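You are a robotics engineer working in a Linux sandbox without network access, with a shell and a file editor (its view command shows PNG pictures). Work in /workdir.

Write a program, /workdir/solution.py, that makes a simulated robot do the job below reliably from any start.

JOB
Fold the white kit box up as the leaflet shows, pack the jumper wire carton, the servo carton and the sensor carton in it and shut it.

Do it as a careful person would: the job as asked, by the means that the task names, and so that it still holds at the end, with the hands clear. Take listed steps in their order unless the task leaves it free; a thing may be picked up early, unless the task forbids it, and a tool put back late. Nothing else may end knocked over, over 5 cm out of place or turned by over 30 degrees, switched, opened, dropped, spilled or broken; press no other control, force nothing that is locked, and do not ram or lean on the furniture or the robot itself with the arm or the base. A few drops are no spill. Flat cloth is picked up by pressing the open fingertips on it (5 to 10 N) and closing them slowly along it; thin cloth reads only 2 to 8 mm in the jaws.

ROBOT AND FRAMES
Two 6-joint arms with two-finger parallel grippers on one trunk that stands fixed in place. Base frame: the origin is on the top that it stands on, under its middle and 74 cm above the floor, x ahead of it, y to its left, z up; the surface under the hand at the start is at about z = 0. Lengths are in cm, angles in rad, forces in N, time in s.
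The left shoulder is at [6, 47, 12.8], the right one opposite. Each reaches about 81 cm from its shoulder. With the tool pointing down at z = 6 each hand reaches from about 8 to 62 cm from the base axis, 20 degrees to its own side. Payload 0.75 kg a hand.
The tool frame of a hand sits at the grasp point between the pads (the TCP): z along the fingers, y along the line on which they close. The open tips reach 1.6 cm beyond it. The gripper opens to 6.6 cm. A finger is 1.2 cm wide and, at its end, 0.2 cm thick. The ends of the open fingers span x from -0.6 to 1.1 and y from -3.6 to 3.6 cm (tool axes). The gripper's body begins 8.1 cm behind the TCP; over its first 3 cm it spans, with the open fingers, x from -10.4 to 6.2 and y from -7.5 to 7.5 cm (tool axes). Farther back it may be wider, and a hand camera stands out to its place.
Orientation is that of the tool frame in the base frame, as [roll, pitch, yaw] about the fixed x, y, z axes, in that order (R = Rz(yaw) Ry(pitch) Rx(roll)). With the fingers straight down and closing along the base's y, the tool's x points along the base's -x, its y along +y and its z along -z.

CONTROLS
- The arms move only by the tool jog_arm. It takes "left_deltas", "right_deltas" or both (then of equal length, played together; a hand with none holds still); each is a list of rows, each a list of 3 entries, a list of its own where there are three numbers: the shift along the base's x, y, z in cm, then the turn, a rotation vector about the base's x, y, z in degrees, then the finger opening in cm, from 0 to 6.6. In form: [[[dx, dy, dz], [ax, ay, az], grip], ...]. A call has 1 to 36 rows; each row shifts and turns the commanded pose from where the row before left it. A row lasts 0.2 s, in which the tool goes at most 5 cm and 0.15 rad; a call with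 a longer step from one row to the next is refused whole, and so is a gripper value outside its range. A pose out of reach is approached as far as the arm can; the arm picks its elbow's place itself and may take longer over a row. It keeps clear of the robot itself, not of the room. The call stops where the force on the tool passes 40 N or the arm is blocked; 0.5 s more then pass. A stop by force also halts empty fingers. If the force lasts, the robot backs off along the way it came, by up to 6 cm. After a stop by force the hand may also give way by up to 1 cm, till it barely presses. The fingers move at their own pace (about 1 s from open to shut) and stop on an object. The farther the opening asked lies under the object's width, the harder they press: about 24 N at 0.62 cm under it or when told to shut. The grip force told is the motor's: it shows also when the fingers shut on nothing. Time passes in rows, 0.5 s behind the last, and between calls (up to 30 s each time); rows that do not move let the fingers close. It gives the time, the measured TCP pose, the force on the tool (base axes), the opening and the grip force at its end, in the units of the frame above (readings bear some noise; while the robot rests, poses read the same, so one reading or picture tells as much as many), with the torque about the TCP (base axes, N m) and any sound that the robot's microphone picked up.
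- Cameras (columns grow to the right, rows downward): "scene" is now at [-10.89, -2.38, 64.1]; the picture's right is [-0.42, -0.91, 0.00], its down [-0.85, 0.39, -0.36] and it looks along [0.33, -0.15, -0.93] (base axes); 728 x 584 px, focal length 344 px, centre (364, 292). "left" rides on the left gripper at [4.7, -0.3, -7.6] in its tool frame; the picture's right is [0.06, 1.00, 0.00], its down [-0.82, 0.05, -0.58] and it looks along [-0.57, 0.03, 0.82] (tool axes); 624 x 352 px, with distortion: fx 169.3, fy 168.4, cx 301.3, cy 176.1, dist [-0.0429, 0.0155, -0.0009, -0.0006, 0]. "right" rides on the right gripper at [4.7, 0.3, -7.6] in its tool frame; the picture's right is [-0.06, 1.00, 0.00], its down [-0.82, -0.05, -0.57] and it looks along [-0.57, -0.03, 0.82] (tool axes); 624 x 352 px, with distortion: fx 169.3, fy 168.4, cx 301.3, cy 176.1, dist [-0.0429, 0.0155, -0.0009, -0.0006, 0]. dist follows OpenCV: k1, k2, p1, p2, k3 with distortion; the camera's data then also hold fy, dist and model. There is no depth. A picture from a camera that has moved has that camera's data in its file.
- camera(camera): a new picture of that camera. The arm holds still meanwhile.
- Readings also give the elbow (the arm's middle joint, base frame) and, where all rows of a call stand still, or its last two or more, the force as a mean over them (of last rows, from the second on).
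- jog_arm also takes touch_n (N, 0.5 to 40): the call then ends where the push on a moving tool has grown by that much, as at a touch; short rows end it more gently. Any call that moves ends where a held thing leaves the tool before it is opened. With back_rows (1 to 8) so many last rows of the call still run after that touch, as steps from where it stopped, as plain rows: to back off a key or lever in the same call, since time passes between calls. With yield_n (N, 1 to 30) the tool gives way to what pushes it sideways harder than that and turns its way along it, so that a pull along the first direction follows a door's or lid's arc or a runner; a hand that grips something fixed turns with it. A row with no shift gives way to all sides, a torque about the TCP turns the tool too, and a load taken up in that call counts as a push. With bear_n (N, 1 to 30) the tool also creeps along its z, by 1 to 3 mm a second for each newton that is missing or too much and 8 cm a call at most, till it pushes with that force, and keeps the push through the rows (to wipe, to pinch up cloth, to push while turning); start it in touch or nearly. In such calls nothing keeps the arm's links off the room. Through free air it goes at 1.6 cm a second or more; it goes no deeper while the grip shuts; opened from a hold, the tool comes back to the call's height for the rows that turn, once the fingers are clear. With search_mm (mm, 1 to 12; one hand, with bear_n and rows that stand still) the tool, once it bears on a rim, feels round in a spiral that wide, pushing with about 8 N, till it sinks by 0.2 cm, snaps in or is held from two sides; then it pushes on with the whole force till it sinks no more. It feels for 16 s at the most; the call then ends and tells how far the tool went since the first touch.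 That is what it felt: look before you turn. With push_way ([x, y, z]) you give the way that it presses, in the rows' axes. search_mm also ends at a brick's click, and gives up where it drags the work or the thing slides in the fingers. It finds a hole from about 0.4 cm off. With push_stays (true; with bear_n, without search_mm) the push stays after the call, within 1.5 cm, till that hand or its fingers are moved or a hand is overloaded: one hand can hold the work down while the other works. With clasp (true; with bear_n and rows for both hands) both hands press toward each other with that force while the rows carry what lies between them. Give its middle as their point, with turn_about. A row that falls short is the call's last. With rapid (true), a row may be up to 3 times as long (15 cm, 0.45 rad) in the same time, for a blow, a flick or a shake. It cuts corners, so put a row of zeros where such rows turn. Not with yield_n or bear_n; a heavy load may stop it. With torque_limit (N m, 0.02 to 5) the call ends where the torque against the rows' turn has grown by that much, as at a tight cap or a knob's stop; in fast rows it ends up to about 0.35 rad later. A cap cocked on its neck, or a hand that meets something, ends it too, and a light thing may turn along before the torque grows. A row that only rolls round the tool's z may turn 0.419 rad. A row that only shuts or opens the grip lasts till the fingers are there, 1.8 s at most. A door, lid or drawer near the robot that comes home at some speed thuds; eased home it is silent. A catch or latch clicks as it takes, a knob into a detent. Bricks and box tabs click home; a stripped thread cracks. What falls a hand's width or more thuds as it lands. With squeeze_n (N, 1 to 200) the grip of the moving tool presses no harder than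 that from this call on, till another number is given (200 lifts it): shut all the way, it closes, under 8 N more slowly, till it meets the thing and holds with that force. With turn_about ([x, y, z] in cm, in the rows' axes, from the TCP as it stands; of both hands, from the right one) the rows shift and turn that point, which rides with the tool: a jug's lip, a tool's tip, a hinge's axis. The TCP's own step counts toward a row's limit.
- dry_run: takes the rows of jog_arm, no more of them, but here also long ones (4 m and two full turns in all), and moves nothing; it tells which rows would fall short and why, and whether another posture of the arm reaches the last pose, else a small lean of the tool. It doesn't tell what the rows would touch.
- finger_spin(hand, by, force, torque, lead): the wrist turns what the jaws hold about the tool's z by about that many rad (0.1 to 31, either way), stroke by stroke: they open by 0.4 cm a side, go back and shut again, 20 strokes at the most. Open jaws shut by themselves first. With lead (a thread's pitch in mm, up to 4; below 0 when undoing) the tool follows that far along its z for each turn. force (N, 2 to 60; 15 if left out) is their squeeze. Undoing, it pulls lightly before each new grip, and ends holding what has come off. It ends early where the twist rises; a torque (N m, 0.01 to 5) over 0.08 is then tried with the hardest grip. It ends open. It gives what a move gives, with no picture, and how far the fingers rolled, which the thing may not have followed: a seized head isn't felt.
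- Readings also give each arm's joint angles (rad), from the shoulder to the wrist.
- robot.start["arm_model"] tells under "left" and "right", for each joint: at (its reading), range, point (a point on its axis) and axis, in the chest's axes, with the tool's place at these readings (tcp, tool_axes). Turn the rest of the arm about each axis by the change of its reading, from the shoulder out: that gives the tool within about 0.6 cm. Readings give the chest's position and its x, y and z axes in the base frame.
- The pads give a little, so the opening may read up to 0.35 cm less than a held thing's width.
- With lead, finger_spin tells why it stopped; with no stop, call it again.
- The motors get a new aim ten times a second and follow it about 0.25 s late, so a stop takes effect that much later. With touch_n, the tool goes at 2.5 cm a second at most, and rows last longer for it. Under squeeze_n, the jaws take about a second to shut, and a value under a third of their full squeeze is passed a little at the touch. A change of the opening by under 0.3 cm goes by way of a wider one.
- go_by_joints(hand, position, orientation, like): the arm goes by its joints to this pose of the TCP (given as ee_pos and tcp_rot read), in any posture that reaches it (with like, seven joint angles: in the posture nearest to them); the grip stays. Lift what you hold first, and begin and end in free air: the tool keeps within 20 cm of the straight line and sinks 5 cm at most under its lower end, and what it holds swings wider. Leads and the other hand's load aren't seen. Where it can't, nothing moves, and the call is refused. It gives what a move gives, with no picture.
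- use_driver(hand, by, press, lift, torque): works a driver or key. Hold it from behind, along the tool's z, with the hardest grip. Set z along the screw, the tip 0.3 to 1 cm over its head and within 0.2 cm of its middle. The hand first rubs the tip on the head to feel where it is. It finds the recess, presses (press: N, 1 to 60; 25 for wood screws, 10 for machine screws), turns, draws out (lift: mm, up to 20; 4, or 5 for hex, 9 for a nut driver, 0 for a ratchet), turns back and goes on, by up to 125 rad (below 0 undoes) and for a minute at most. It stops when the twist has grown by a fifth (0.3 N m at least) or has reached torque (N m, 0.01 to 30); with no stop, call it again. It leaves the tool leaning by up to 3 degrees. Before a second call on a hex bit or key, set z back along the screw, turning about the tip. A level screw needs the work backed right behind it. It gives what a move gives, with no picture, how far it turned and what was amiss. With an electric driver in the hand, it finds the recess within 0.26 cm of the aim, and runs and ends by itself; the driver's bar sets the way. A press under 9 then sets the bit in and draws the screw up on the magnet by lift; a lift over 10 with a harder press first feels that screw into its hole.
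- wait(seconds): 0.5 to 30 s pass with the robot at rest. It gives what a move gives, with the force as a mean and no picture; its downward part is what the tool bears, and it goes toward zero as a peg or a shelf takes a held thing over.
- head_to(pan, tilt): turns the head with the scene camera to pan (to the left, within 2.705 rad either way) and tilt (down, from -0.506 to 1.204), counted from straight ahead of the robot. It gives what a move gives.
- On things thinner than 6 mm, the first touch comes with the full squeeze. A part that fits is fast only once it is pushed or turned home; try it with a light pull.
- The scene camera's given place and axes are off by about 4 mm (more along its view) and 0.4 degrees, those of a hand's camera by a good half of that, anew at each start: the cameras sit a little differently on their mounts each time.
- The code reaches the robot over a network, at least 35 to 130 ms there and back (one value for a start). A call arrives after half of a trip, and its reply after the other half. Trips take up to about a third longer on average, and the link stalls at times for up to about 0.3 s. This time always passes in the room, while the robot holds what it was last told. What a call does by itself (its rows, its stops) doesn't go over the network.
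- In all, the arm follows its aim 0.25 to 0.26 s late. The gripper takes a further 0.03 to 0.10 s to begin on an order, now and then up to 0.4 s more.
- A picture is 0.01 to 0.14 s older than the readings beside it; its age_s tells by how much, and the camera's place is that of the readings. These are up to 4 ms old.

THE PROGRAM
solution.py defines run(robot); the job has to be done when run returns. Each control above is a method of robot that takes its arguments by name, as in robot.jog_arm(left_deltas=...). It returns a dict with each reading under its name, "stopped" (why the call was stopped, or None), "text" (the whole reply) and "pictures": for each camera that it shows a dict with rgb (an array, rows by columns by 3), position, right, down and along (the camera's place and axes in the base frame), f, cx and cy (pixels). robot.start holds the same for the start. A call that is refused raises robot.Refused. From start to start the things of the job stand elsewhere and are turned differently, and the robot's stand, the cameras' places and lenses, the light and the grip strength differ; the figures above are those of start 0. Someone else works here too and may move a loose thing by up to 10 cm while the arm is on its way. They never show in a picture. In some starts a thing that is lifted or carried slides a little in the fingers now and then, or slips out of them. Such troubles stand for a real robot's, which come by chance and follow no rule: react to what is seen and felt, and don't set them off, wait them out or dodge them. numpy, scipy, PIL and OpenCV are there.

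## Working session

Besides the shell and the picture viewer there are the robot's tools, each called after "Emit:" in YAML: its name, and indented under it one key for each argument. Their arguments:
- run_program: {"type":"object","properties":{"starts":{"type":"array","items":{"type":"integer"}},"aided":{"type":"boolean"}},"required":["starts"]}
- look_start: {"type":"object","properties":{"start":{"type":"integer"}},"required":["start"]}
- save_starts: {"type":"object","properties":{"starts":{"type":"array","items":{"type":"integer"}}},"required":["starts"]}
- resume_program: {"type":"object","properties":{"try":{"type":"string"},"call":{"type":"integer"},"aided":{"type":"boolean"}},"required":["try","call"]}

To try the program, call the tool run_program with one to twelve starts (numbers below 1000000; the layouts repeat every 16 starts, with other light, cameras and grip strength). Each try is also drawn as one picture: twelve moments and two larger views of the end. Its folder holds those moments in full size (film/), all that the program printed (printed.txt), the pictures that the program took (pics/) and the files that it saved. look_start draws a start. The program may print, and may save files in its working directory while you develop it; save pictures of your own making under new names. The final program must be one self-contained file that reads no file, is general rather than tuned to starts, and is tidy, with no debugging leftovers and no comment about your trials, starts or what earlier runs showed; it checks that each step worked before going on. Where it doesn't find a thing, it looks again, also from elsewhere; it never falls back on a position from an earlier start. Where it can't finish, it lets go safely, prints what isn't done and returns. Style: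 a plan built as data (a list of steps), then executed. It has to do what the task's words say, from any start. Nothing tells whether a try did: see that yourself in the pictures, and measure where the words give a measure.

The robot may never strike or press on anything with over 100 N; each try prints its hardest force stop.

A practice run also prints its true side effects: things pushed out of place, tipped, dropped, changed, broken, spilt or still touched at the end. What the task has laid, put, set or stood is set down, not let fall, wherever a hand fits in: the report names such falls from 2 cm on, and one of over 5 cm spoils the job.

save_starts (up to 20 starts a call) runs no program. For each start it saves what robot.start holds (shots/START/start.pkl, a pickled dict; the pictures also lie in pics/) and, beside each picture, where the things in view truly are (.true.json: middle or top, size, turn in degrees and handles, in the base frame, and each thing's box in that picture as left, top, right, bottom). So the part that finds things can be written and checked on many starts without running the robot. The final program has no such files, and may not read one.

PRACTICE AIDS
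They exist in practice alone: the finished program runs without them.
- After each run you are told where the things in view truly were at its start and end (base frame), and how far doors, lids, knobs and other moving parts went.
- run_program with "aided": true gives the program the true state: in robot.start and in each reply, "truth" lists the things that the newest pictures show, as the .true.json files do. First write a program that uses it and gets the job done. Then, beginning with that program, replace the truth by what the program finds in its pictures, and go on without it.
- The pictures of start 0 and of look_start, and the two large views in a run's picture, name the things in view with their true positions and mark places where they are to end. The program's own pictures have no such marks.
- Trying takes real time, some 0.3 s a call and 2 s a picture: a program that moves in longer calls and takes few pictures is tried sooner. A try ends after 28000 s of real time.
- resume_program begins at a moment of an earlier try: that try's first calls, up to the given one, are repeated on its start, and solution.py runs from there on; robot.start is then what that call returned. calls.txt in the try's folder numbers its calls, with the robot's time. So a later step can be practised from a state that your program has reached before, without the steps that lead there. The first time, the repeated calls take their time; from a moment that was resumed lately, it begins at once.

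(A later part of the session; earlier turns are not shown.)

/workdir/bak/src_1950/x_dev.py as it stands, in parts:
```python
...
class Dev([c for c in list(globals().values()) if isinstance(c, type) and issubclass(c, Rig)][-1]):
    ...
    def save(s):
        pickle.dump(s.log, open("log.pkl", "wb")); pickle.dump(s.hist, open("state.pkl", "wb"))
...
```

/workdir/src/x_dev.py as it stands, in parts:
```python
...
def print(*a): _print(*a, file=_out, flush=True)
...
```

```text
truly, at the start (base frame, cm): white kit box middle [14.5, -20.1, 0.2], turned -155.0 degrees; jumper wire carton middle [1.6, 15.2, 0.9], turned -109.0 degrees; white kit box inside top [14.6, -20.2, 0.3], turned -155.0 degrees; servo carton middle [17.4, 7.2, 1.0], turned 154.0 degrees; sensor carton middle [30.9, 11.1, 1.0], turned 46.0 degrees; white kit box left front ear middle [20.3, -4.9, 0.2], turned to -0.0 degrees (shut 90.0, open 0.0); white kit box left side middle [25.1, -15.1, 0.2], turned to 0.0 degrees (shut 90.0, open 0.0); white kit box left lid wing middle [33.6, -35.7, 0.2], turned to 0.0 degrees (shut 90.0, open 0.0); white kit box front wall middle [9.7, -9.9, 0.2], turned to -0.0 degrees (shut 90.0, open 0.0); white kit box wall top middle [8.5, -7.3, 0.2], turned to -0.0 degrees (shut 90.0, open 0.0); white kit box inner wall middle [7.3, -4.7, 0.2], turned to -0.0 degrees (shut 90.0, open 0.0); white kit box left back ear middle [29.8, -25.2, 0.2], turned to 0.0 degrees (shut 90.0, open 0.0); white kit box lid middle [23.8, -39.9, 0.2], turned to 0.0 degrees (shut 90.0, open 0.0); white kit box lid flap middle [28.2, -49.2, 0.2], turned to 0.0 degrees (shut 90.0, open 0.0); white kit box back wall middle [19.3, -30.2, 0.2], turned to -0.0 degrees (shut 90.0, open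 0.0); white kit box right lid wing middle [14.3, -44.8, 0.2], turned to 0.0 degrees (shut 90.0, open 0.0)
truly, at the end (base frame, cm): white kit box middle [22.9, 6.6, 0.2], turned 179.0 degrees; white kit box inside top [22.9, 6.4, 0.3], turned 179.0 degrees; white kit box wall top middle [23.1, 14.9, 5.2], turned to 94.8 degrees (shut 90.0, open 0.0); white kit box front wall middle [23.1, 15.3, 2.7], turned to 89.5 degrees (shut 90.0, open 0.0); white kit box inner wall middle [23.1, 14.5, 2.7], turned to 84.3 degrees (shut 90.0, open 0.0); white kit box lid flap middle [23.1, 14.1, 2.8], turned to 86.1 degrees (shut 90.0, open 0.0); label printer power button middle [-18.0, 35.2, 8.3], slid to -0.0 (shut 0.0, open 0.2); white kit box lid middle [22.9, 5.9, 5.1], turned to 93.7 degrees (shut 90.0, open 0.0)
truly, parts that move: white kit box left front ear turns from 90 (shut) to 0 (open) degrees: -0 at the start, -77.4 to 149.9 on the way, 89.6 at the end; white kit box left side turns from 90 (shut) to 0 (open) degrees: 0 at the start, 0 to 160.5 on the way, 90 at the end; white kit box left lid wing turns from 90 (shut) to 0 (open) degrees: 0 at the start, 0 to 169.3 on the way, 101.4 at the end; white kit box front wall turns from 90 (shut) to 0 (open) degrees: -0 at the start, -1 to 90.5 on the way, 89.5 at the end; white kit box wall top turns from 90 (shut) to 0 (open) degrees: -0 at the start, -0.3 to 98.2 on the way, 94.8 at the end; white kit box inner wall turns from 90 (shut) to 0 (open) degrees: -0 at the start, -0.6 to 109.6 on the way, 84.3 at the end; white kit box left back ear turns from 90 (shut) to 0 (open) degrees: 0 at the start, -77.4 to 151 on the way, 89.5 at the end; white kit box lid turns from 90 (shut) to 0 (open) degrees: 0 at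 the start, -0.9 to 93.7 on the way, 93.7 at the end
Trouble with the front wall: its edge can't be caught.
The box is folded, packed and shut.

start 156: the program ran to its end; ended at 1105 s after 432 calls; force stops 0; side effects: none; picture: runs/084_start156/film.png
truly, at the start (base frame, cm): white kit box middle [23.5, -13.5, 0.2], turned 177.0 degrees; jumper wire carton middle [20.2, 21.8, 0.9], turned 170.0 degrees; white kit box inside top [23.5, -13.6, 0.3], turned 177.0 degrees; servo carton middle [29.6, 11.6, 1.0], turned 106.0 degrees; sensor carton middle [-0.1, 14.7, 1.0], turned 62.0 degrees; white kit box left side middle [35.2, -14.0, 0.2], turned to 0.0 degrees (shut 90.0, open 0.0); white kit box left front ear middle [35.8, -2.8, 0.2], turned to -0.0 degrees (shut 90.0, open 0.0); white kit box front wall middle [24.1, -2.3, 0.2], turned to -0.0 degrees (shut 90.0, open 0.0); white kit box wall top middle [24.2, 0.6, 0.2], turned to -0.0 degrees (shut 90.0, open 0.0); white kit box left back ear middle [34.7, -25.2, 0.2], turned to 0.0 degrees (shut 90.0, open 0.0); white kit box inner wall middle [24.3, 3.5, 0.2], turned to -0.0 degrees (shut 90.0, open 0.0); white kit box back wall middle [23.0, -24.7, 0.2], turned to -0.0 degrees (shut 90.0, open 0.0); white kit box right side middle [11.8, -12.9, 0.2], turned to 0.0 degrees (shut 90.0, open 0.0); white kit box right front ear middle [12.4, -1.7, 0.2], turned to -0.0 degrees (shut 90.0, open 0.0); white kit box left lid wing middle [33.2, -36.2, 0.2], turned to 0.0 degrees (shut 90.0, open 0.0); white kit box right back ear middle [11.3, -24.1, 0.2], turned to 0.0 degrees (shut 90.0, open 0.0)
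truly, at the end (base frame, cm): white kit box middle [22.1, 6.7, 0.2], turned -177.0 degrees; white kit box inside top [22.1, 6.5, 0.3], turned -177.0 degrees; white kit box wall top middle [21.6, 15.0, 5.2], turned to 94.9 degrees (shut 90.0, open 0.0); white kit box front wall middle [21.6, 15.3, 2.7], turned to 89.5 degrees (shut 90.0, open 0.0); white kit box inner wall middle [21.6, 14.6, 2.7], turned to 84.3 degrees (shut 90.0, open 0.0); white kit box lid flap middle [21.7, 14.2, 2.5], turned to 85.2 degrees (shut 90.0, open 0.0); label printer power button middle [-18.0, 40.2, 8.3], slid to -0.0 (shut 0.0, open 0.2); white kit box lid middle [22.1, 6.0, 4.9], turned to 94.6 degrees (shut 90.0, open 0.0); white kit box left side middle [31.2, 7.2, 2.7], turned to 90.2 degrees (shut 90.0, open 0.0)
truly, parts that move: white kit box left side turns from 90 (shut) to 0 (open) degrees: 0 at the start, 0 to 160.1 on the way, 90.2 at the end; white kit box left front ear turns from 90 (shut) to 0 (open) degrees: -0 at the start, -76.1 to 150 on the way, 89.6 at the end; white kit box front wall turns from 90 (shut) to 0 (open) degrees: -0 at the start, -0.1 to 90.5 on the way, 89.5 at the end; white kit box wall top turns from 90 (shut) to 0 (open) degrees: -0 at the start, -0.2 to 98.2 on the way, 94.9 at the end; white kit box left back ear turns from 90 (shut) to 0 (open) degrees: 0 at the start, -76.1 to 151.2 on the way, 89.5 at the end; white kit box inner wall turns from 90 (shut) to 0 (open) degrees: -0 at the start, -1 to 110.6 on the way, 84.3 at the end; white kit box back wall turns from 90 (shut) to 0 (open) degrees: -0 at the start, -0.9 to 90.5 on the way, 87.7 at the end; white kit box right side turns from 90 (shut) to 0 (open) degrees: 0 at the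 start, 0 to 158.6 on the way, 90.2 at the end
The box is folded, packed and shut.

start 158: the program ran to its end; ended at 1147 s after 451 calls; force stops 0; side effects: none; picture: runs/084_start158/film.png
truly, at the start (base frame, cm): white kit box middle [7.4, -15.7, 0.2], turned -179.0 degrees; jumper wire carton middle [8.3, 24.8, 0.9], turned -42.0 degrees; white kit box inside top [7.4, -15.9, 0.3], turned -179.0 degrees; servo carton middle [19.3, 14.7, 1.0], turned 166.0 degrees; sensor carton middle [0.9, 11.0, 1.0], turned -106.0 degrees; white kit box left side middle [19.1, -15.5, 0.2], turned to 0.0 degrees (shut 90.0, open 0.0); white kit box left front ear middle [18.9, -4.3, 0.2], turned to -0.0 degrees (shut 90.0, open 0.0); white kit box left back ear middle [19.3, -26.7, 0.2], turned to 0.0 degrees (shut 90.0, open 0.0); white kit box front wall middle [7.2, -4.5, 0.2], turned to -0.0 degrees (shut 90.0, open 0.0); white kit box wall top middle [7.1, -1.6, 0.2], turned to -0.0 degrees (shut 90.0, open 0.0); white kit box inner wall middle [7.1, 1.2, 0.2], turned to -0.0 degrees (shut 90.0, open 0.0); white kit box back wall middle [7.6, -26.9, 0.2], turned to -0.0 degrees (shut 90.0, open 0.0); white kit box left lid wing middle [18.5, -37.8, 0.2], turned to 0.0 degrees (shut 90.0, open 0.0); white kit box lid middle [7.8, -37.6, 0.2], turned to 0.0 degrees (shut 90.0, open 0.0); white kit box right side middle [-4.3, -15.9, 0.2], turned to 0.0 degrees (shut 90.0, open 0.0); white kit box right front ear middle [-4.5, -4.7, 0.2], turned to -0.0 degrees (shut 90.0, open 0.0)
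truly, at the end (base frame, cm): white kit box middle [20.4, 6.0, 0.2], turned -175.0 degrees; white kit box inside top [20.4, 5.8, 0.3], turned -175.0 degrees; white kit box wall top middle [19.8, 14.3, 5.2], turned to 94.9 degrees (shut 90.0, open 0.0); white kit box front wall middle [19.7, 14.6, 2.7], turned to 89.5 degrees (shut 90.0, open 0.0); white kit box inner wall middle [19.8, 13.9, 2.7], turned to 84.3 degrees (shut 90.0, open 0.0); white kit box lid flap middle [19.8, 13.5, 2.7], turned to 85.8 degrees (shut 90.0, open 0.0); white kit box lid middle [20.5, 5.3, 5.0], turned to 93.9 degrees (shut 90.0, open 0.0); white kit box left side middle [29.5, 6.7, 2.7], turned to 90.1 degrees (shut 90.0, open 0.0)
truly, parts that move: white kit box left side turns from 90 (shut) to 0 (open) degrees: 0 at the start, 0 to 159.9 on the way, 90.1 at the end; white kit box left front ear turns from 90 (shut) to 0 (open) degrees: -0 at the start, -75.3 to 150.1 on the way, 89.6 at the end; white kit box left back ear turns from 90 (shut) to 0 (open) degrees: 0 at the start, -75.3 to 151.4 on the way, 89.5 at the end; white kit box front wall turns from 90 (shut) to 0 (open) degrees: -0 at the start, -0.1 to 90.5 on the way, 89.5 at the end; white kit box wall top turns from 90 (shut) to 0 (open) degrees: -0 at the start, -0.3 to 97.4 on the way, 94.9 at the end; white kit box inner wall turns from 90 (shut) to 0 (open) degrees: -0 at the start, -1 to 110.1 on the way, 84.3 at the end; white kit box back wall turns from 90 (shut) to 0 (open) degrees: -0 at the start, -1.9 to 90.5 on the way, 87.7 at the end; white kit box left lid wing turns from 90 (shut) to 0 (open) degrees: 0 at the start, 0 to 171.4 on the way, 102.7 at the end
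The box is folded, packed and shut.

start 159: the program ran to its end; ended at 1416 s after 545 calls; force stops 0; side effects: none; picture: runs/084_start159/film.png
truly, at the start (base frame, cm): white kit box middle [1.4, 18.8, 0.2], turned -9.0 degrees; jumper wire carton middle [16.9, -19.2, 0.9], turned 63.0 degrees; white kit box inside top [1.5, 18.9, 0.3], turned -9.0 degrees; servo carton middle [3.8, -12.8, 1.0], turned -65.0 degrees; sensor carton middle [18.1, -0.1, 1.0], turned -113.0 degrees; box leaflet middle [39.2, 32.3, 13.3], turned -104.0 degrees; label printer power button middle [43.1, -35.2, 8.3], slid to -0.0 (shut 0.0, open 0.2); label printer middle [51.9, -32.0, 6.5], turned -92.0 degrees; white kit box right back ear middle [14.7, 28.0, 0.2], turned to 0.0 degrees (shut 90.0, open 0.0); white kit box right side middle [13.0, 16.9, 0.2], turned to 0.0 degrees (shut 90.0, open 0.0); white kit box right front ear middle [11.3, 5.8, 0.2], turned to -0.0 degrees (shut 90.0, open 0.0); white kit box right lid wing middle [15.4, 39.1, 0.2], turned to 0.0 degrees (shut 90.0, open 0.0); white kit box back wall middle [3.2, 29.9, 0.2], turned to -0.0 degrees (shut 90.0, open 0.0); white kit box inner wall middle [-1.2, 2.0, 0.2], turned to -0.0 degrees (shut 90.0, open 0.0); white kit box wall top middle [-0.8, 4.8, 0.2], turned to -0.0 degrees (shut 90.0, open 0.0); white kit box front wall middle [-0.3, 7.7, 0.2], turned to -0.0 degrees (shut 90.0, open 0.0)
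truly, at the end (base frame, cm): white kit box inside top [24.1, -17.5, 0.3], turned 20.0 degrees; box leaflet middle [39.2, 32.3, 13.3], turned -104.0 degrees; white kit box wall top middle [27.0, -25.5, 5.2], turned to 94.8 degrees (shut 90.0, open 0.0); label printer power button middle [43.1, -35.2, 8.3], slid to -0.0 (shut 0.0, open 0.2); white kit box front wall middle [27.1, -25.8, 2.7], turned to 89.5 degrees (shut 90.0, open 0.0); white kit box inner wall middle [26.9, -25.2, 2.7], turned to 84.4 degrees (shut 90.0, open 0.0); white kit box lid flap middle [26.7, -24.7, 2.5], turned to 85.1 degrees (shut 90.0, open 0.0); white kit box left side middle [15.6, -20.7, 2.7], turned to 90.7 degrees (shut 90.0, open 0.0); white kit box left lid wing middle [16.1, -20.1, 3.0], turned to 99.6 degrees (shut 90.0, open 0.0); white kit box lid middle [23.9, -17.0, 4.9], turned to 94.6 degrees (shut 90.0, open 0.0); label printer middle [51.9, -32.0, 6.5], turned -92.0 degrees; white kit box right lid wing middle [31.8, -14.4, 3.0], turned to 103.1 degrees (shut 90.0, open 0.0); white kit box right side middle [32.8, -14.6, 2.7], turned to 90.3 degrees (shut 90.0, open 0.0); white kit box back wall middle [21.2, -9.4, 2.7], turned to 87.7 degrees (shut 90.0, open 0.0)
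truly, parts that move: label printer power button slides from 0 (shut) to 2 (open) mm: -0 at the start, -0 to -0 on the way, -0 at the end; white kit box right back ear turns from 90 (shut) to 0 (open) degrees: 0 at the start, -68.4 to 150.7 on the way, 89.5 at the end; white kit box right side turns from 90 (shut) to 0 (open) degrees: 0 at the start, 0 to 157.7 on the way, 90.3 at the end; white kit box right front ear turns from 90 (shut) to 0 (open) degrees: -0 at the start, -68.4 to 151.1 on the way, 89.6 at the end; white kit box right lid wing turns from 90 (shut) to 0 (open) degrees: 0 at the start, 0 to 172 on the way, 103.1 at the end; white kit box back wall turns from 90 (shut) to 0 (open) degrees: -0 at the start, -1.7 to 90.5 on the way, 87.7 at the end; white kit box inner wall turns from 90 (shut) to 0 (open) degrees: -0 at the start, -1 to 110 on the way, 84.4 at the end; white kit box wall top turns from 90 (shut) to 0 (open) degrees: -0 at the start, -0 to 97.5 on the way, 94.8 at the end
The box is folded, packed and shut.

start 169: the program ran to its end; ended at 1326 s after 515 calls; force stops 0; side effects: none; picture: runs/084_start169/film.png
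truly, at the start (base frame, cm): white kit box middle [5.8, 18.9, 0.2], turned 21.0 degrees; jumper wire carton middle [5.4, -13.5, 0.9], turned -39.0 degrees; white kit box inside top [5.8, 19.0, 0.3], turned 21.0 degrees; servo carton middle [9.8, -23.6, 1.0], turned 174.0 degrees; sensor carton middle [31.8, -8.1, 1.0], turned -96.0 degrees; box leaflet middle [36.7, 23.8, 13.3], turned -94.0 degrees; white kit box right front ear middle [20.8, 12.5, 0.2], turned to -0.0 degrees (shut 90.0, open 0.0); label printer middle [51.9, -32.0, 6.5], turned -92.0 degrees; white kit box inner wall middle [11.9, 3.0, 0.2], turned to -0.0 degrees (shut 90.0, open 0.0); white kit box wall top middle [10.9, 5.7, 0.2], turned to -0.0 degrees (shut 90.0, open 0.0); white kit box right side middle [16.8, 23.0, 0.2], turned to 0.0 degrees (shut 90.0, open 0.0); white kit box front wall middle [9.8, 8.4, 0.2], turned to -0.0 degrees (shut 90.0, open 0.0); white kit box right back ear middle [12.8, 33.5, 0.2], turned to 0.0 degrees (shut 90.0, open 0.0); white kit box left front ear middle [-1.1, 4.2, 0.2], turned to -0.0 degrees (shut 90.0, open 0.0); white kit box back wall middle [1.8, 29.4, 0.2], turned to -0.0 degrees (shut 90.0, open 0.0)
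truly, at the end (base frame, cm): white kit box middle [21.3, -17.6, 0.2], turned 18.0 degrees; white kit box inside top [21.3, -17.5, 0.3], turned 18.0 degrees; white kit box wall top middle [23.8, -25.6, 5.3], turned to 89.5 degrees (shut 90.0, open 0.0); white kit box front wall middle [23.9, -25.9, 2.7], turned to 89.4 degrees (shut 90.0, open 0.0); white kit box inner wall middle [23.7, -25.2, 2.7], turned to 89.7 degrees (shut 90.0, open 0.0); white kit box lid flap middle [23.6, -24.8, 2.5], turned to 85.2 degrees (shut 90.0, open 0.0); box leaflet middle [36.7, 23.8, 13.3], turned -94.0 degrees; white kit box left side middle [12.6, -20.4, 2.7], turned to 90.1 degrees (shut 90.0, open 0.0); white kit box lid middle [21.1, -16.9, 4.9], turned to 94.6 degrees (shut 90.0, open 0.0); white kit box left lid wing middle [13.1, -19.7, 2.9], turned to 97.5 degrees (shut 90.0, open 0.0); label printer middle [51.9, -32.0, 6.5], turned -92.0 degrees; white kit box right lid wing middle [29.0, -14.7, 3.0], turned to 103.1 degrees (shut 90.0, open 0.0); white kit box right side middle [30.0, -14.9, 2.7], turned to 90.0 degrees (shut 90.0, open 0.0); white kit box back wall middle [18.7, -9.3, 2.7], turned to 87.7 degrees (shut 90.0, open 0.0)
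truly, parts that move: white kit box right front ear turns from 90 (shut) to 0 (open) degrees: -0 at the start, -60.6 to 150.6 on the way, 89.6 at the end; white kit box inner wall turns from 90 (shut) to 0 (open) degrees: -0 at the start, -1.3 to 110.5 on the way, 89.7 at the end; white kit box wall top turns from 90 (shut) to 0 (open) degrees: -0 at the start, -0 to 92.5 on the way, 89.5 at the end; white kit box right side turns from 90 (shut) to 0 (open) degrees: 0 at the start, 0 to 155.3 on the way, 90 at the end; white kit box front wall turns from 90 (shut) to 0 (open) degrees: -0 at the start, -0.1 to 90.5 on the way, 89.4 at the end; white kit box right back ear turns from 90 (shut) to 0 (open) degrees: 0 at the start, -60.6 to 150.5 on the way, 89.5 at the end; white kit box left front ear turns from 90 (shut) to 0 (open) degrees: -0 at the start, -72.5 to 150.1 on the way, 90 at the end; white kit box back wall turns from 90 (shut) to 0 (open) degrees: -0 at the start, -3.1 to 90.5 on the way, 87.7 at the end
The box is folded, packed and shut.

start 162: the program ran to its end; ended at 1146 s after 454 calls; force stops 0; side effects: none; picture: runs/084_start162/film.png
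truly, at the start (base frame, cm): white kit box middle [16.5, 3.7, 0.2], turned 4.0 degrees; jumper wire carton middle [16.5, -28.4, 0.9], turned -87.0 degrees; white kit box inside top [16.5, 3.9, 0.3], turned 4.0 degrees; servo carton middle [24.2, -41.4, 1.0], turned 143.0 degrees; sensor carton middle [4.3, -17.5, 1.0], turned -93.0 degrees; label printer power button middle [48.1, -50.2, 8.3], slid to -0.0 (shut 0.0, open 0.2); label printer middle [56.9, -47.0, 6.5], turned -92.0 degrees; tape dispenser middle [62.5, 50.0, 3.6], turned -87.0 degrees; seventh socket switch middle [68.6, 36.5, 33.7], turned to -7.0 degrees (shut -7.0, open 7.0); eighth socket switch middle [68.6, 33.5, 33.7], turned to 7.0 degrees (shut -7.0, open 7.0); white kit box right lid wing middle [25.7, 26.6, 0.2], turned to 0.0 degrees (shut 90.0, open 0.0); box leaflet middle [42.5, 15.5, 13.3], turned -95.0 degrees; white kit box lid flap middle [14.4, 35.8, 0.2], turned to 0.0 degrees (shut 90.0, open 0.0); white kit box lid middle [15.1, 25.6, 0.2], turned to 0.0 degrees (shut 90.0, open 0.0); white kit box right back ear middle [27.4, 15.6, 0.2], turned to 0.0 degrees (shut 90.0, open 0.0)
truly, at the end (base frame, cm): white kit box middle [18.9, -7.4, 0.2], turned -3.0 degrees; white kit box inside top [18.9, -7.2, 0.3], turned -3.0 degrees; label printer power button middle [48.1, -50.2, 8.3], slid to -0.0 (shut 0.0, open 0.2); white kit box wall top middle [18.4, -15.7, 5.2], turned to 94.9 degrees (shut 90.0, open 0.0); white kit box front wall middle [18.4, -16.1, 2.7], turned to 89.5 degrees (shut 90.0, open 0.0); white kit box inner wall middle [18.5, -15.4, 2.7], turned to 84.3 degrees (shut 90.0, open 0.0); white kit box lid flap middle [18.5, -14.9, 2.6], turned to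 85.7 degrees (shut 90.0, open 0.0); box leaflet middle [42.5, 15.5, 13.3], turned -95.0 degrees; label printer middle [56.9, -47.0, 6.5], turned -92.0 degrees; white kit box lid middle [18.9, -6.7, 5.0], turned to 94.1 degrees (shut 90.0, open 0.0); white kit box right side middle [28.0, -7.9, 2.7], turned to 90.2 degrees (shut 90.0, open 0.0); white kit box right lid wing middle [27.4, -7.4, 3.0], turned to 97.1 degrees (shut 90.0, open 0.0)
truly, parts that move: label printer power button slides from 0 (shut) to 2 (open) mm: -0 at the start, -0 to -0 on the way, -0 at the end; seventh socket switch turns from -7 (shut) to 7 (open) degrees: -7 at the start, -7 to -7 on the way, -7 at the end; eighth socket switch turns from -7 (shut) to 7 (open) degrees: 7 at the start, 7 to 7 on the way, 7 at the end; white kit box right lid wing turns from 90 (shut) to 0 (open) degrees: 0 at the start, 0 to 162.6 on the way, 97.1 at the end; white kit box lid flap turns from 90 (shut) to 0 (open) degrees: 0 at the start, 0 to 124.1 on the way, 85.7 at the end; white kit box lid turns from 90 (shut) to 0 (open) degrees: 0 at the start, -0.6 to 94.4 on the way, 94.1 at the end; white kit box right back ear turns from 90 (shut) to 0 (open) degrees: 0 at the start, -76.8 to 149.7 on the way, 89.5 at the end; white kit box left lid wing turns from 90 (shut) to 0 (open) degrees: 0 at the start, 0 to 170 on the way, 101.8 at the end
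The box is folded, packed and shut.
```

```bash
cd /workdir; cat sheet079.py; python3 sheet079.py 084; ls runs/084_start169 runs/084_start169/film; grep -n -i "click\|sound" runs/084_start169/calls.txt | head; head -5 runs/084_start169/calls.txt | cut -c1-300
```

```text
import glob, sys, os
from PIL import Image, ImageDraw
run=sys.argv[1]
dirs=sorted(glob.glob(f'runs/{run}_start*'), key=lambda d:int(d.split('start')[1]))
W,H=400,250
tiles=[]
for d in dirs:
    sc=sorted(glob.glob(d+'/pics/*_scene.png'), key=lambda f:int(os.path.basename(f).split('_')[0]))
    row=[]
    for f in (sc[-2], sc[-1]):
        im=Image.open(f).convert('RGB').crop((164,190,564,440)).resize((W,H))
        ImageDraw.Draw(im).text((4,4), d.split('/')[1]+' '+os.path.basename(f), fill=(255,255,0))
        row.append(im)
    tiles.append(row)
n=len(tiles)
S=Image.new('RGB',(4*W,((n+1)//2)*H))
for i,row in enumerate(tiles):
    for j,im in enumerate(row):
        S.paste(im,(((i%2)*2+j)*W,(i//2)*H))
S.save(f'sheet_{run}.png')
runs/084_start169:
calls.txt
film
film.png
pics
printed.txt
solution.py

runs/084_start169/film:
00_0s.png
01_83s.png
02_163s.png
03_302s.png
04_502s.png
05_675s.png
06_730s.png
07_862s.png
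08_1036s.png
09_1142s.png
10_1201s.png
11_1326s.png
1 1.6 s go_by_joints
2 2.4 s go_by_joints
3 5.2 s jog_arm
4 6.4 s head_to
5 6.5 s camera
```

View /workdir/sheet_084.png

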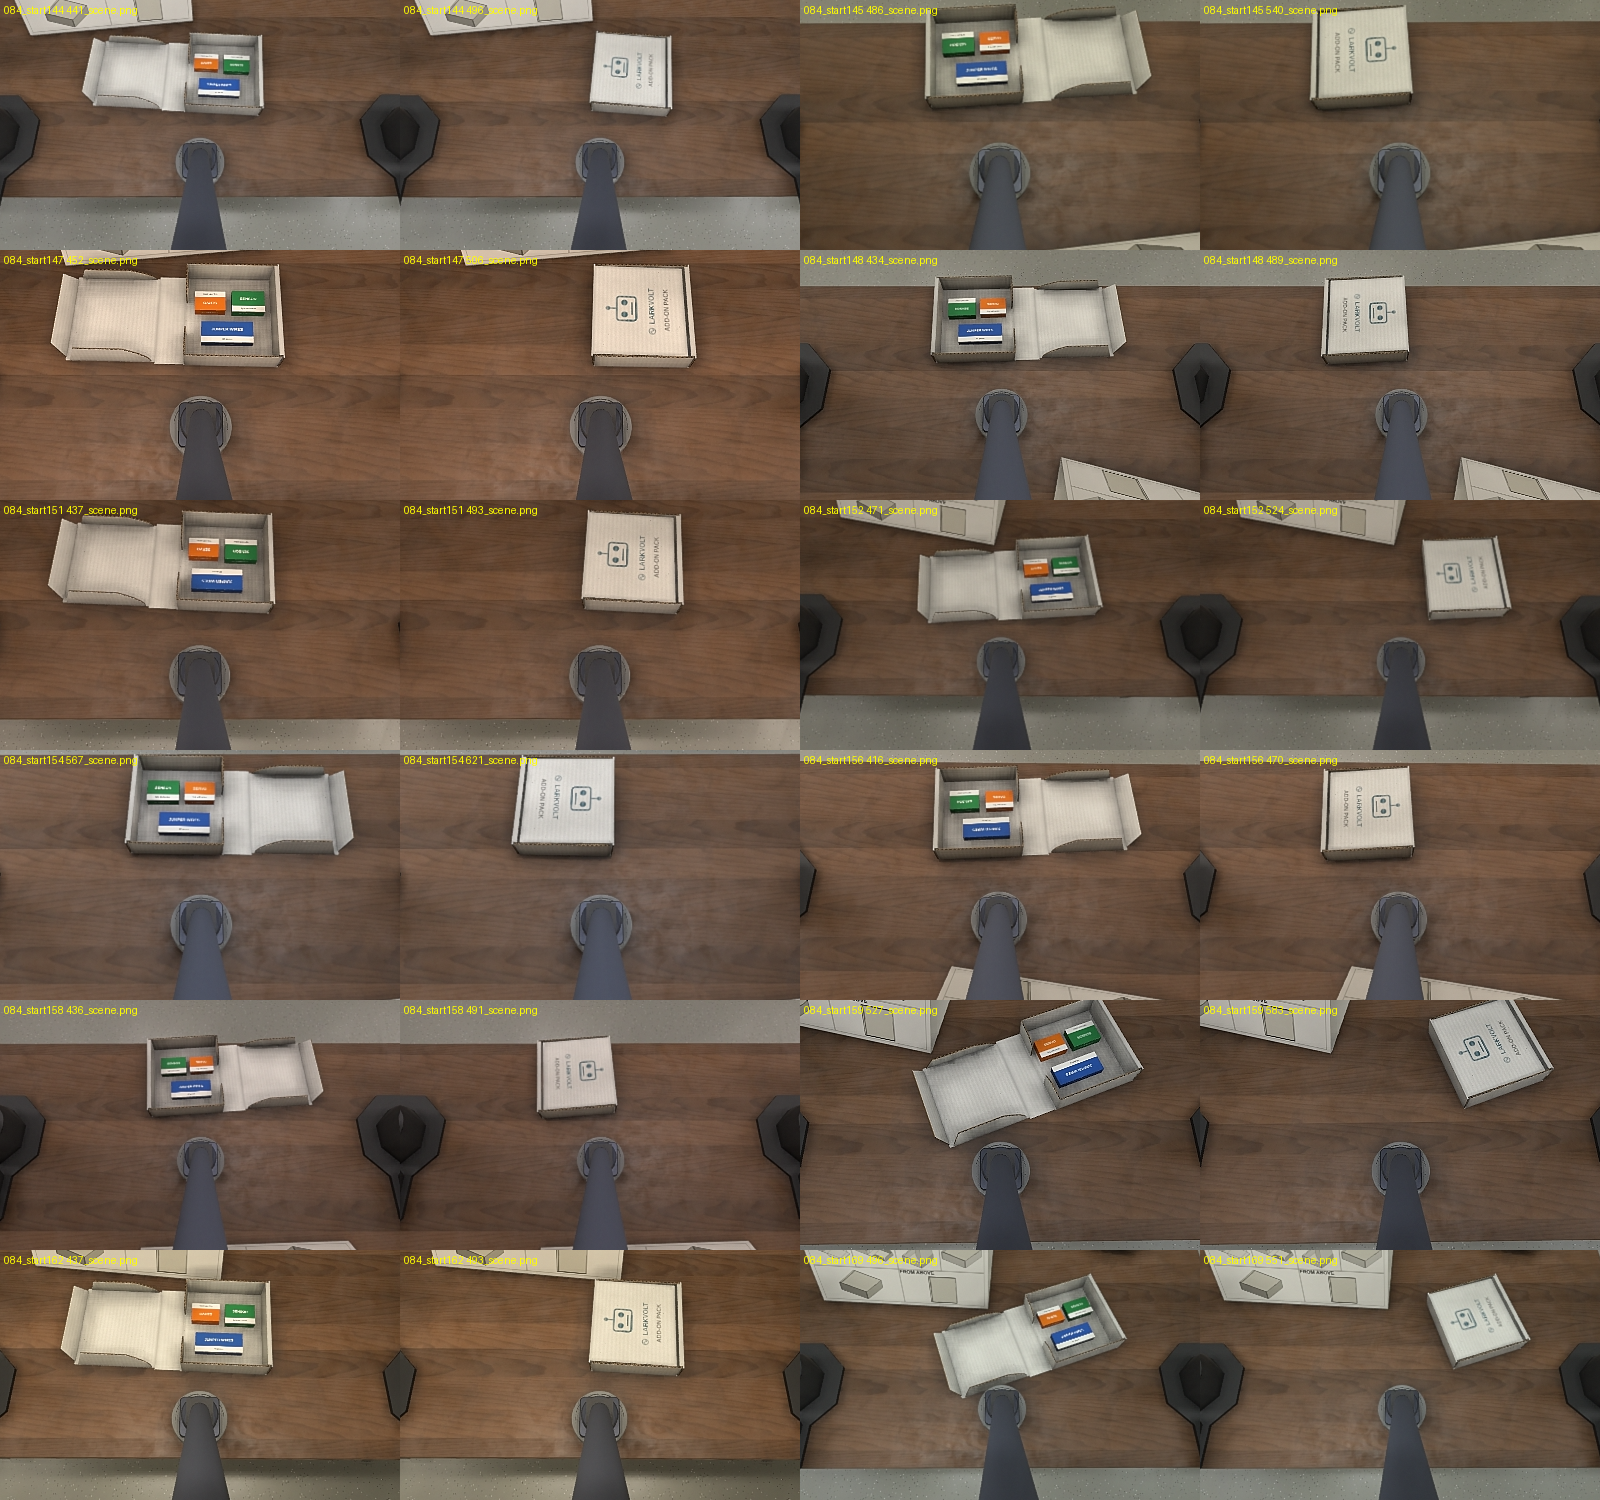

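```bash
cd /workdir; ls runs/084_start169/pics | grep png | tail -24 | tr '\n' ' '; grep -h "END\|^{" runs/082_start*/out.txt | grep -o "'top': [0-9.]*\|'inner': [0-9.]*" | tr '\n' ' '; python3 - <<'E'
import glob,os
from PIL import Image
fs=sorted([f for f in glob.glob('runs/084_start169/pics/*.png') if 'scene' not in f], key=lambda f:int(os.path.basename(f).split('_')[0]))[-15:-3]
S=Image.new('RGB',(3*624,4*352))
for i,f in enumerate(fs): S.paste(Image.open(f).convert('RGB'),((i%3)*624,(i//3)*352))
S.resize((1560,1173)).save('v.png'); print(fs)
E
```

```text
398_scene.png 406_right.png 414_right.png 424_scene.png 426_right.png 431_scene.png 433_left.png 434_scene.png 442_right.png 450_right.png 459_scene.png 461_right.png 466_scene.png 468_right.png 474_left.png 482_left.png 489_scene.png 491_right.png 496_scene.png 498_right.png 502_left.png 509_left.png 526_right.png 551_scene.png 'inner': 84.3 'top': 94.9 'inner': 84.3 'top': 94.9 'inner': 85.1 'top': 94.1 'top': 94.8 'inner': 84.4 'top': 94.8 'inner': 84.4 'inner': 88.6 'top': 90.6 'top': 94.8 'inner': 84.3 'top': 94.8 'inner': 84.3 'top': 94.8 'inner': 84.4 'inner': 84.4 'top': 94.8 'inner': 84.6 'top': 94.6 'inner': 99.6 'top': 79.4 ['runs/084_start169/pics/406_right.png', 'runs/084_start169/pics/414_right.png', 'runs/084_start169/pics/426_right.png', 'runs/084_start169/pics/433_left.png', 'runs/084_start169/pics/442_right.png', 'runs/084_start169/pics/450_right.png', 'runs/084_start169/pics/461_right.png', 'runs/084_start169/pics/468_right.png', 'runs/084_start169/pics/474_left.png', 'runs/084_start169/pics/482_left.png', 'runs/084_start169/pics/491_right.png', 'runs/084_start169/pics/498_right.png']
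```

View /workdir/v.png

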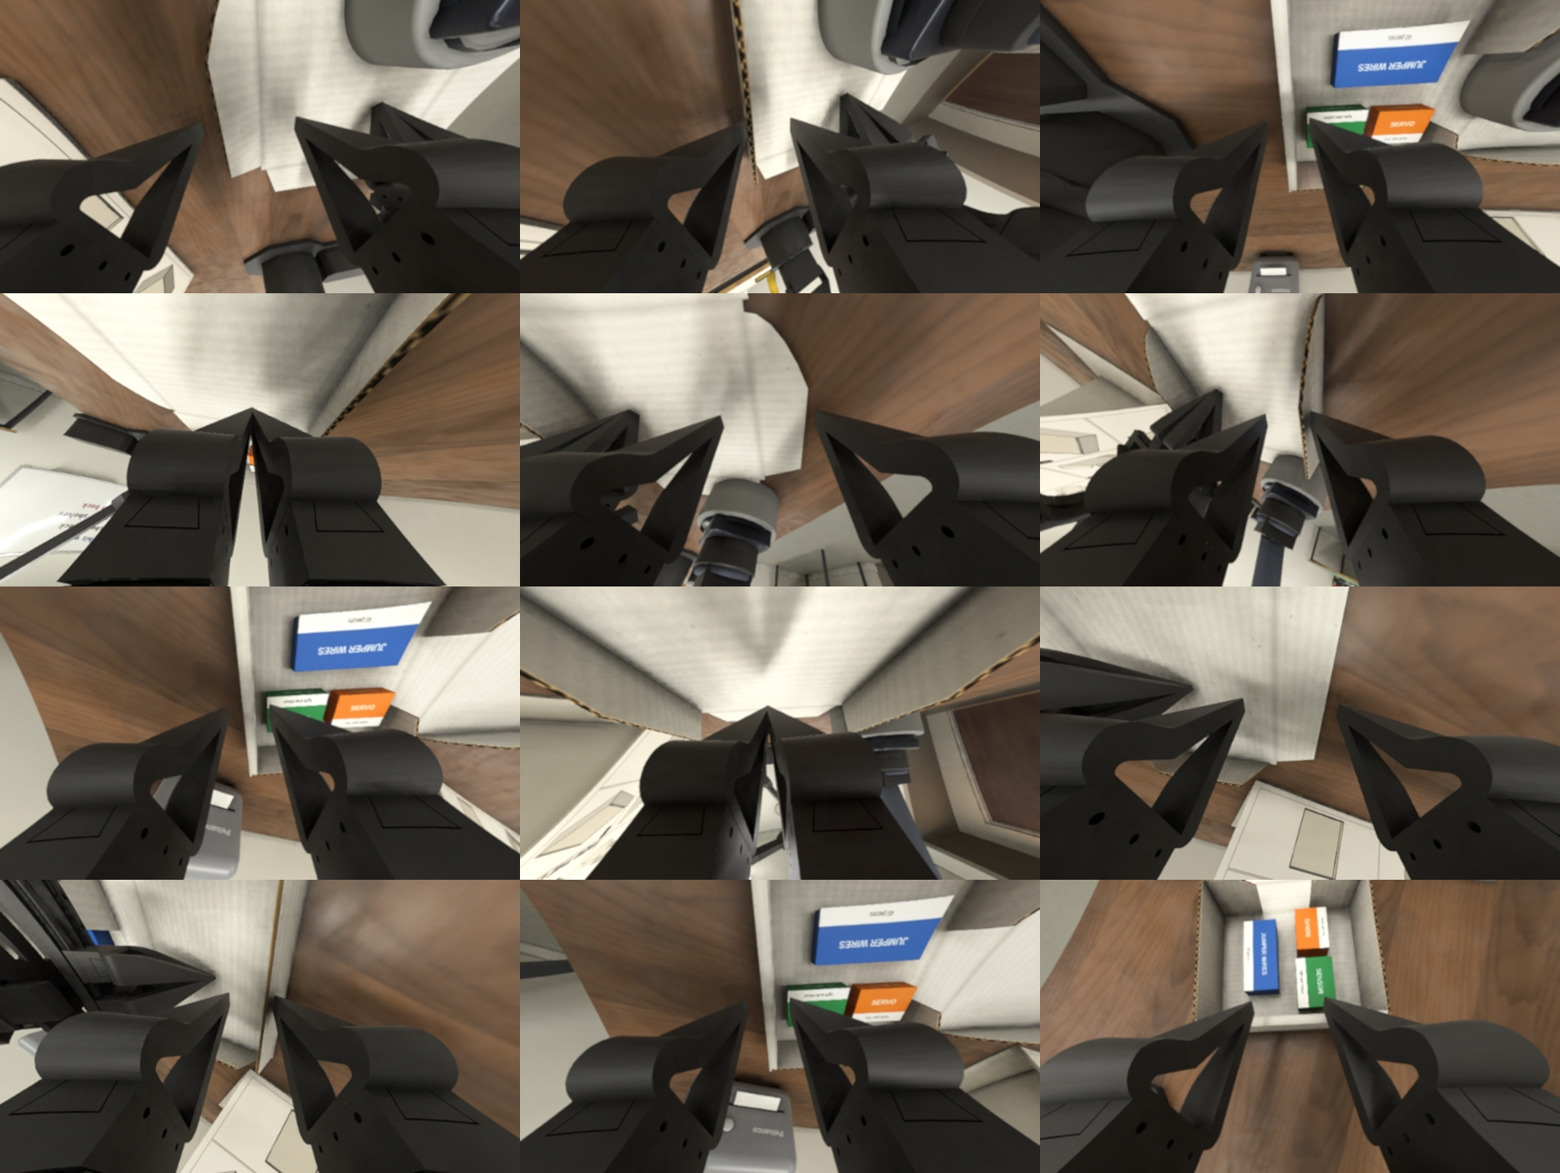

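```bash
cd /workdir; cmp solution.py bak/final2.py && echo same; head -22 solution.py; grep -n "#" solution.py | cut -c1-170; grep -n -i "start\b\|trial\|earlier\|practice\|truth" solution.py | cut -c1-140
```

```text
same
"""Folds the kit box, packs the three cartons in it and shuts it.

Lengths are in cm, angles in degrees (joint angles in rad), forces in N.
"""
import itertools
import math
import re
from collections import Counter, defaultdict, namedtuple
from contextlib import suppress

import cv2
import numpy as np
from scipy import ndimage, sparse, spatial
from scipy.spatial.transform import Rotation

# ---------------------------------------------------------------- geometry

X, Y, Z = np.eye(3)
DEG = math.pi / 180
Pose = namedtuple("Pose", "p R grip")


16:# ---------------------------------------------------------------- geometry
68:# ---------------------------------------------------------------- the arms' links
125:# ---------------------------------------------------------------- the box
127:HALF = 0.15  # half the card's thickness
198:        self.lid_angle = self.folds["back"] + self.folds["lid"]  # from flat on the table, 180 when shut
230:# ---------------------------------------------------------------- pictures
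372:# ---------------------------------------------------------------- the cartons
381:STRIPE = 0.29  # the share of a carton's width that is white
423:# ---------------------------------------------------------------- what is believed
441:    SHAKE = [0.06] * 3 + [0.25] * 3  # how far a hand's camera may be off in a single picture
580:# ---------------------------------------------------------------- the table from above
585:WORK = vec(15, 0, 0)  # about the middle of where the hands work
681:# ---------------------------------------------------------------- room for the hands
690:SHOULDER = [(10.5, 13.5), (6.5, 20)]  # radii and heights of what the hands keep out of at an arm's base
691:ARM = 4.0  # the forearm's radius
868:# ---------------------------------------------------------------- moving the arms
870:TIP = vec(0.3, 0, 1.63)  # the middle between the fingertips, in the tool's axes
872:STIFFNESS = vec(165, 250, 400, 45, 120, 20) * 100  # N cm for each rad
903:        # For each joint the trail and the sag for each 40 cm of lever, then the error of the command as kept here.
981:    load = None  # the carton in the fingers
982:    clicks = 0  # how many have been heard
1071:# ---------------------------------------------------------------- poses at the box
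1124:# ---------------------------------------------------------------- the hands at work
1302:# ---------------------------------------------------------------- where to put the box for a step
1304:AMPLE = 2.5  # more room than this is of no use
1305:CRAMPED = 1500  # the cost of a place at which a step can't be done
1382:        # The box is best square to the robot, and where its walls won't shut the trunk in.
1407:                    whirls = np.abs(angles[a] - angles[b]).max(1) > 0.9  # as a wrist does that is nearly straight
1476:# ---------------------------------------------------------------- looking about, moving the box and the cartons
1478:HEAD = [(0, 1.2), (0.35, 1.1), (-0.35, 1.1), (0, 0.95)]  # pan and tilt, the usual one first
1479:CARRY = 8.3  # how high a carton is lifted
1480:PULL = 8.0  # how far a carton is dragged out of a tight spot
1481:LEANS = (0, 22, -22)  # of a hand that takes a carton
1489:AJAR = lid(42, 47)  # how a lid stands that has been shut and has sprung open
1504:        self.mishaps = defaultdict(list)  # for each step, the places of the box at which it has failed
1505:        self.shunned = Counter()  # how often each way to carry the box has failed
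1773:# ---------------------------------------------------------------- folding the walls
1775:# For each go at a panel's edge, the push's factor and the force on the table.
1813:    SPLAY = -38  # the table bends a side's ears outward
1814:    # Where the other hand holds the card down, and how it leans; the nearer to the crease the better.
2053:    # The three creases, then how far from its crease the inner wall is pushed.
2055:    ROCKS = [(-4, 7, -6, 10), (-6, 10, -6, 13), (-6, 12, -8, 14), (-8, 14, -10, 14)]  # the leans, for each new pinch
2107:# ---------------------------------------------------------------- packing and shutting
2152:    # The pushing fingertips go under the lid's end and up along its arc; then they slide down the lid's back.
2155:    AWAY = [(-1, 1.2), (-7, 3), (-8, 12)]  # how the holding hand leaves
2157:    TUCK = [(65, 80), (67, 100), (69, 116), (74, 116), (77, 113), (79.5, 110)]  # the lid's angle and the flap's
2158:    DOWN = [(80, -32), (81, -22), (83, -8), (86, 5), (90, 8)]  # the lid's angle and the tool's lean
2268:# ---------------------------------------------------------------- the plan
2270:# The groups are done in this order, the steps within a group in any.
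2283:TRIES = 12  # for each step
310:        start, ways = (eye - t) @ R, (points - eye) @ R
314:            along = (z - start[2]) / np.where(np.abs(ways[:, 2]) < 1e-6, 1e-6, ways[:, 2])
315:            hit = start[:2] + along[:, None] * ways[:, :2]
443:    def __init__(self, start):
449:            p, R = read_pose(start, hand)
450:            picture = start["pictures"][hand]
885:def trace(start, poses, step):
888:    for a, b in zip([start] + poses, poses):
986:        self.arms = {hand: Arm(hand, robot.start) for hand in HANDS}
987:        self.belief = Belief(robot.start)
988:        self.reply = robot.start
1687:        _, hand, (above, start, end, away) = best
1689:        self.land(hand, start)
1691:        self.stroke(hand, end, push=self.arms[hand].push + 2 * unit(end.p - start.p))
1879:    def stand_up(self, job, way, start):
1882:        path = [self.pose(job.site, way, degrees, -0.9) for degrees in (*np.arange(start, 100, 8), 100)]
1884:            job.stroke(way.hand, self.pose(job.site, way, start, 1), *path[:6])
1888:            job.stroke(way.hand, *[self.pose(job.site, way, start + up, 1.5) for up in (36, 16)], step=1.5)
1900:            start = max(4, job.box.folds[name] - 12)
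1901:            if start < 10:
1905:                job.travel(hand, pose(start, 2))
1906:            self.stand_up(job, way, start)
1968:        start = job.box.folds[name]
1969:        job.pinch(hand, self.pose(job.site, way, start, 4.6, job.box.folds[side]))
1971:        job.stroke(hand, *map(pose, np.linspace(start + 10, self.TOP, 18)), step=1.2)
```

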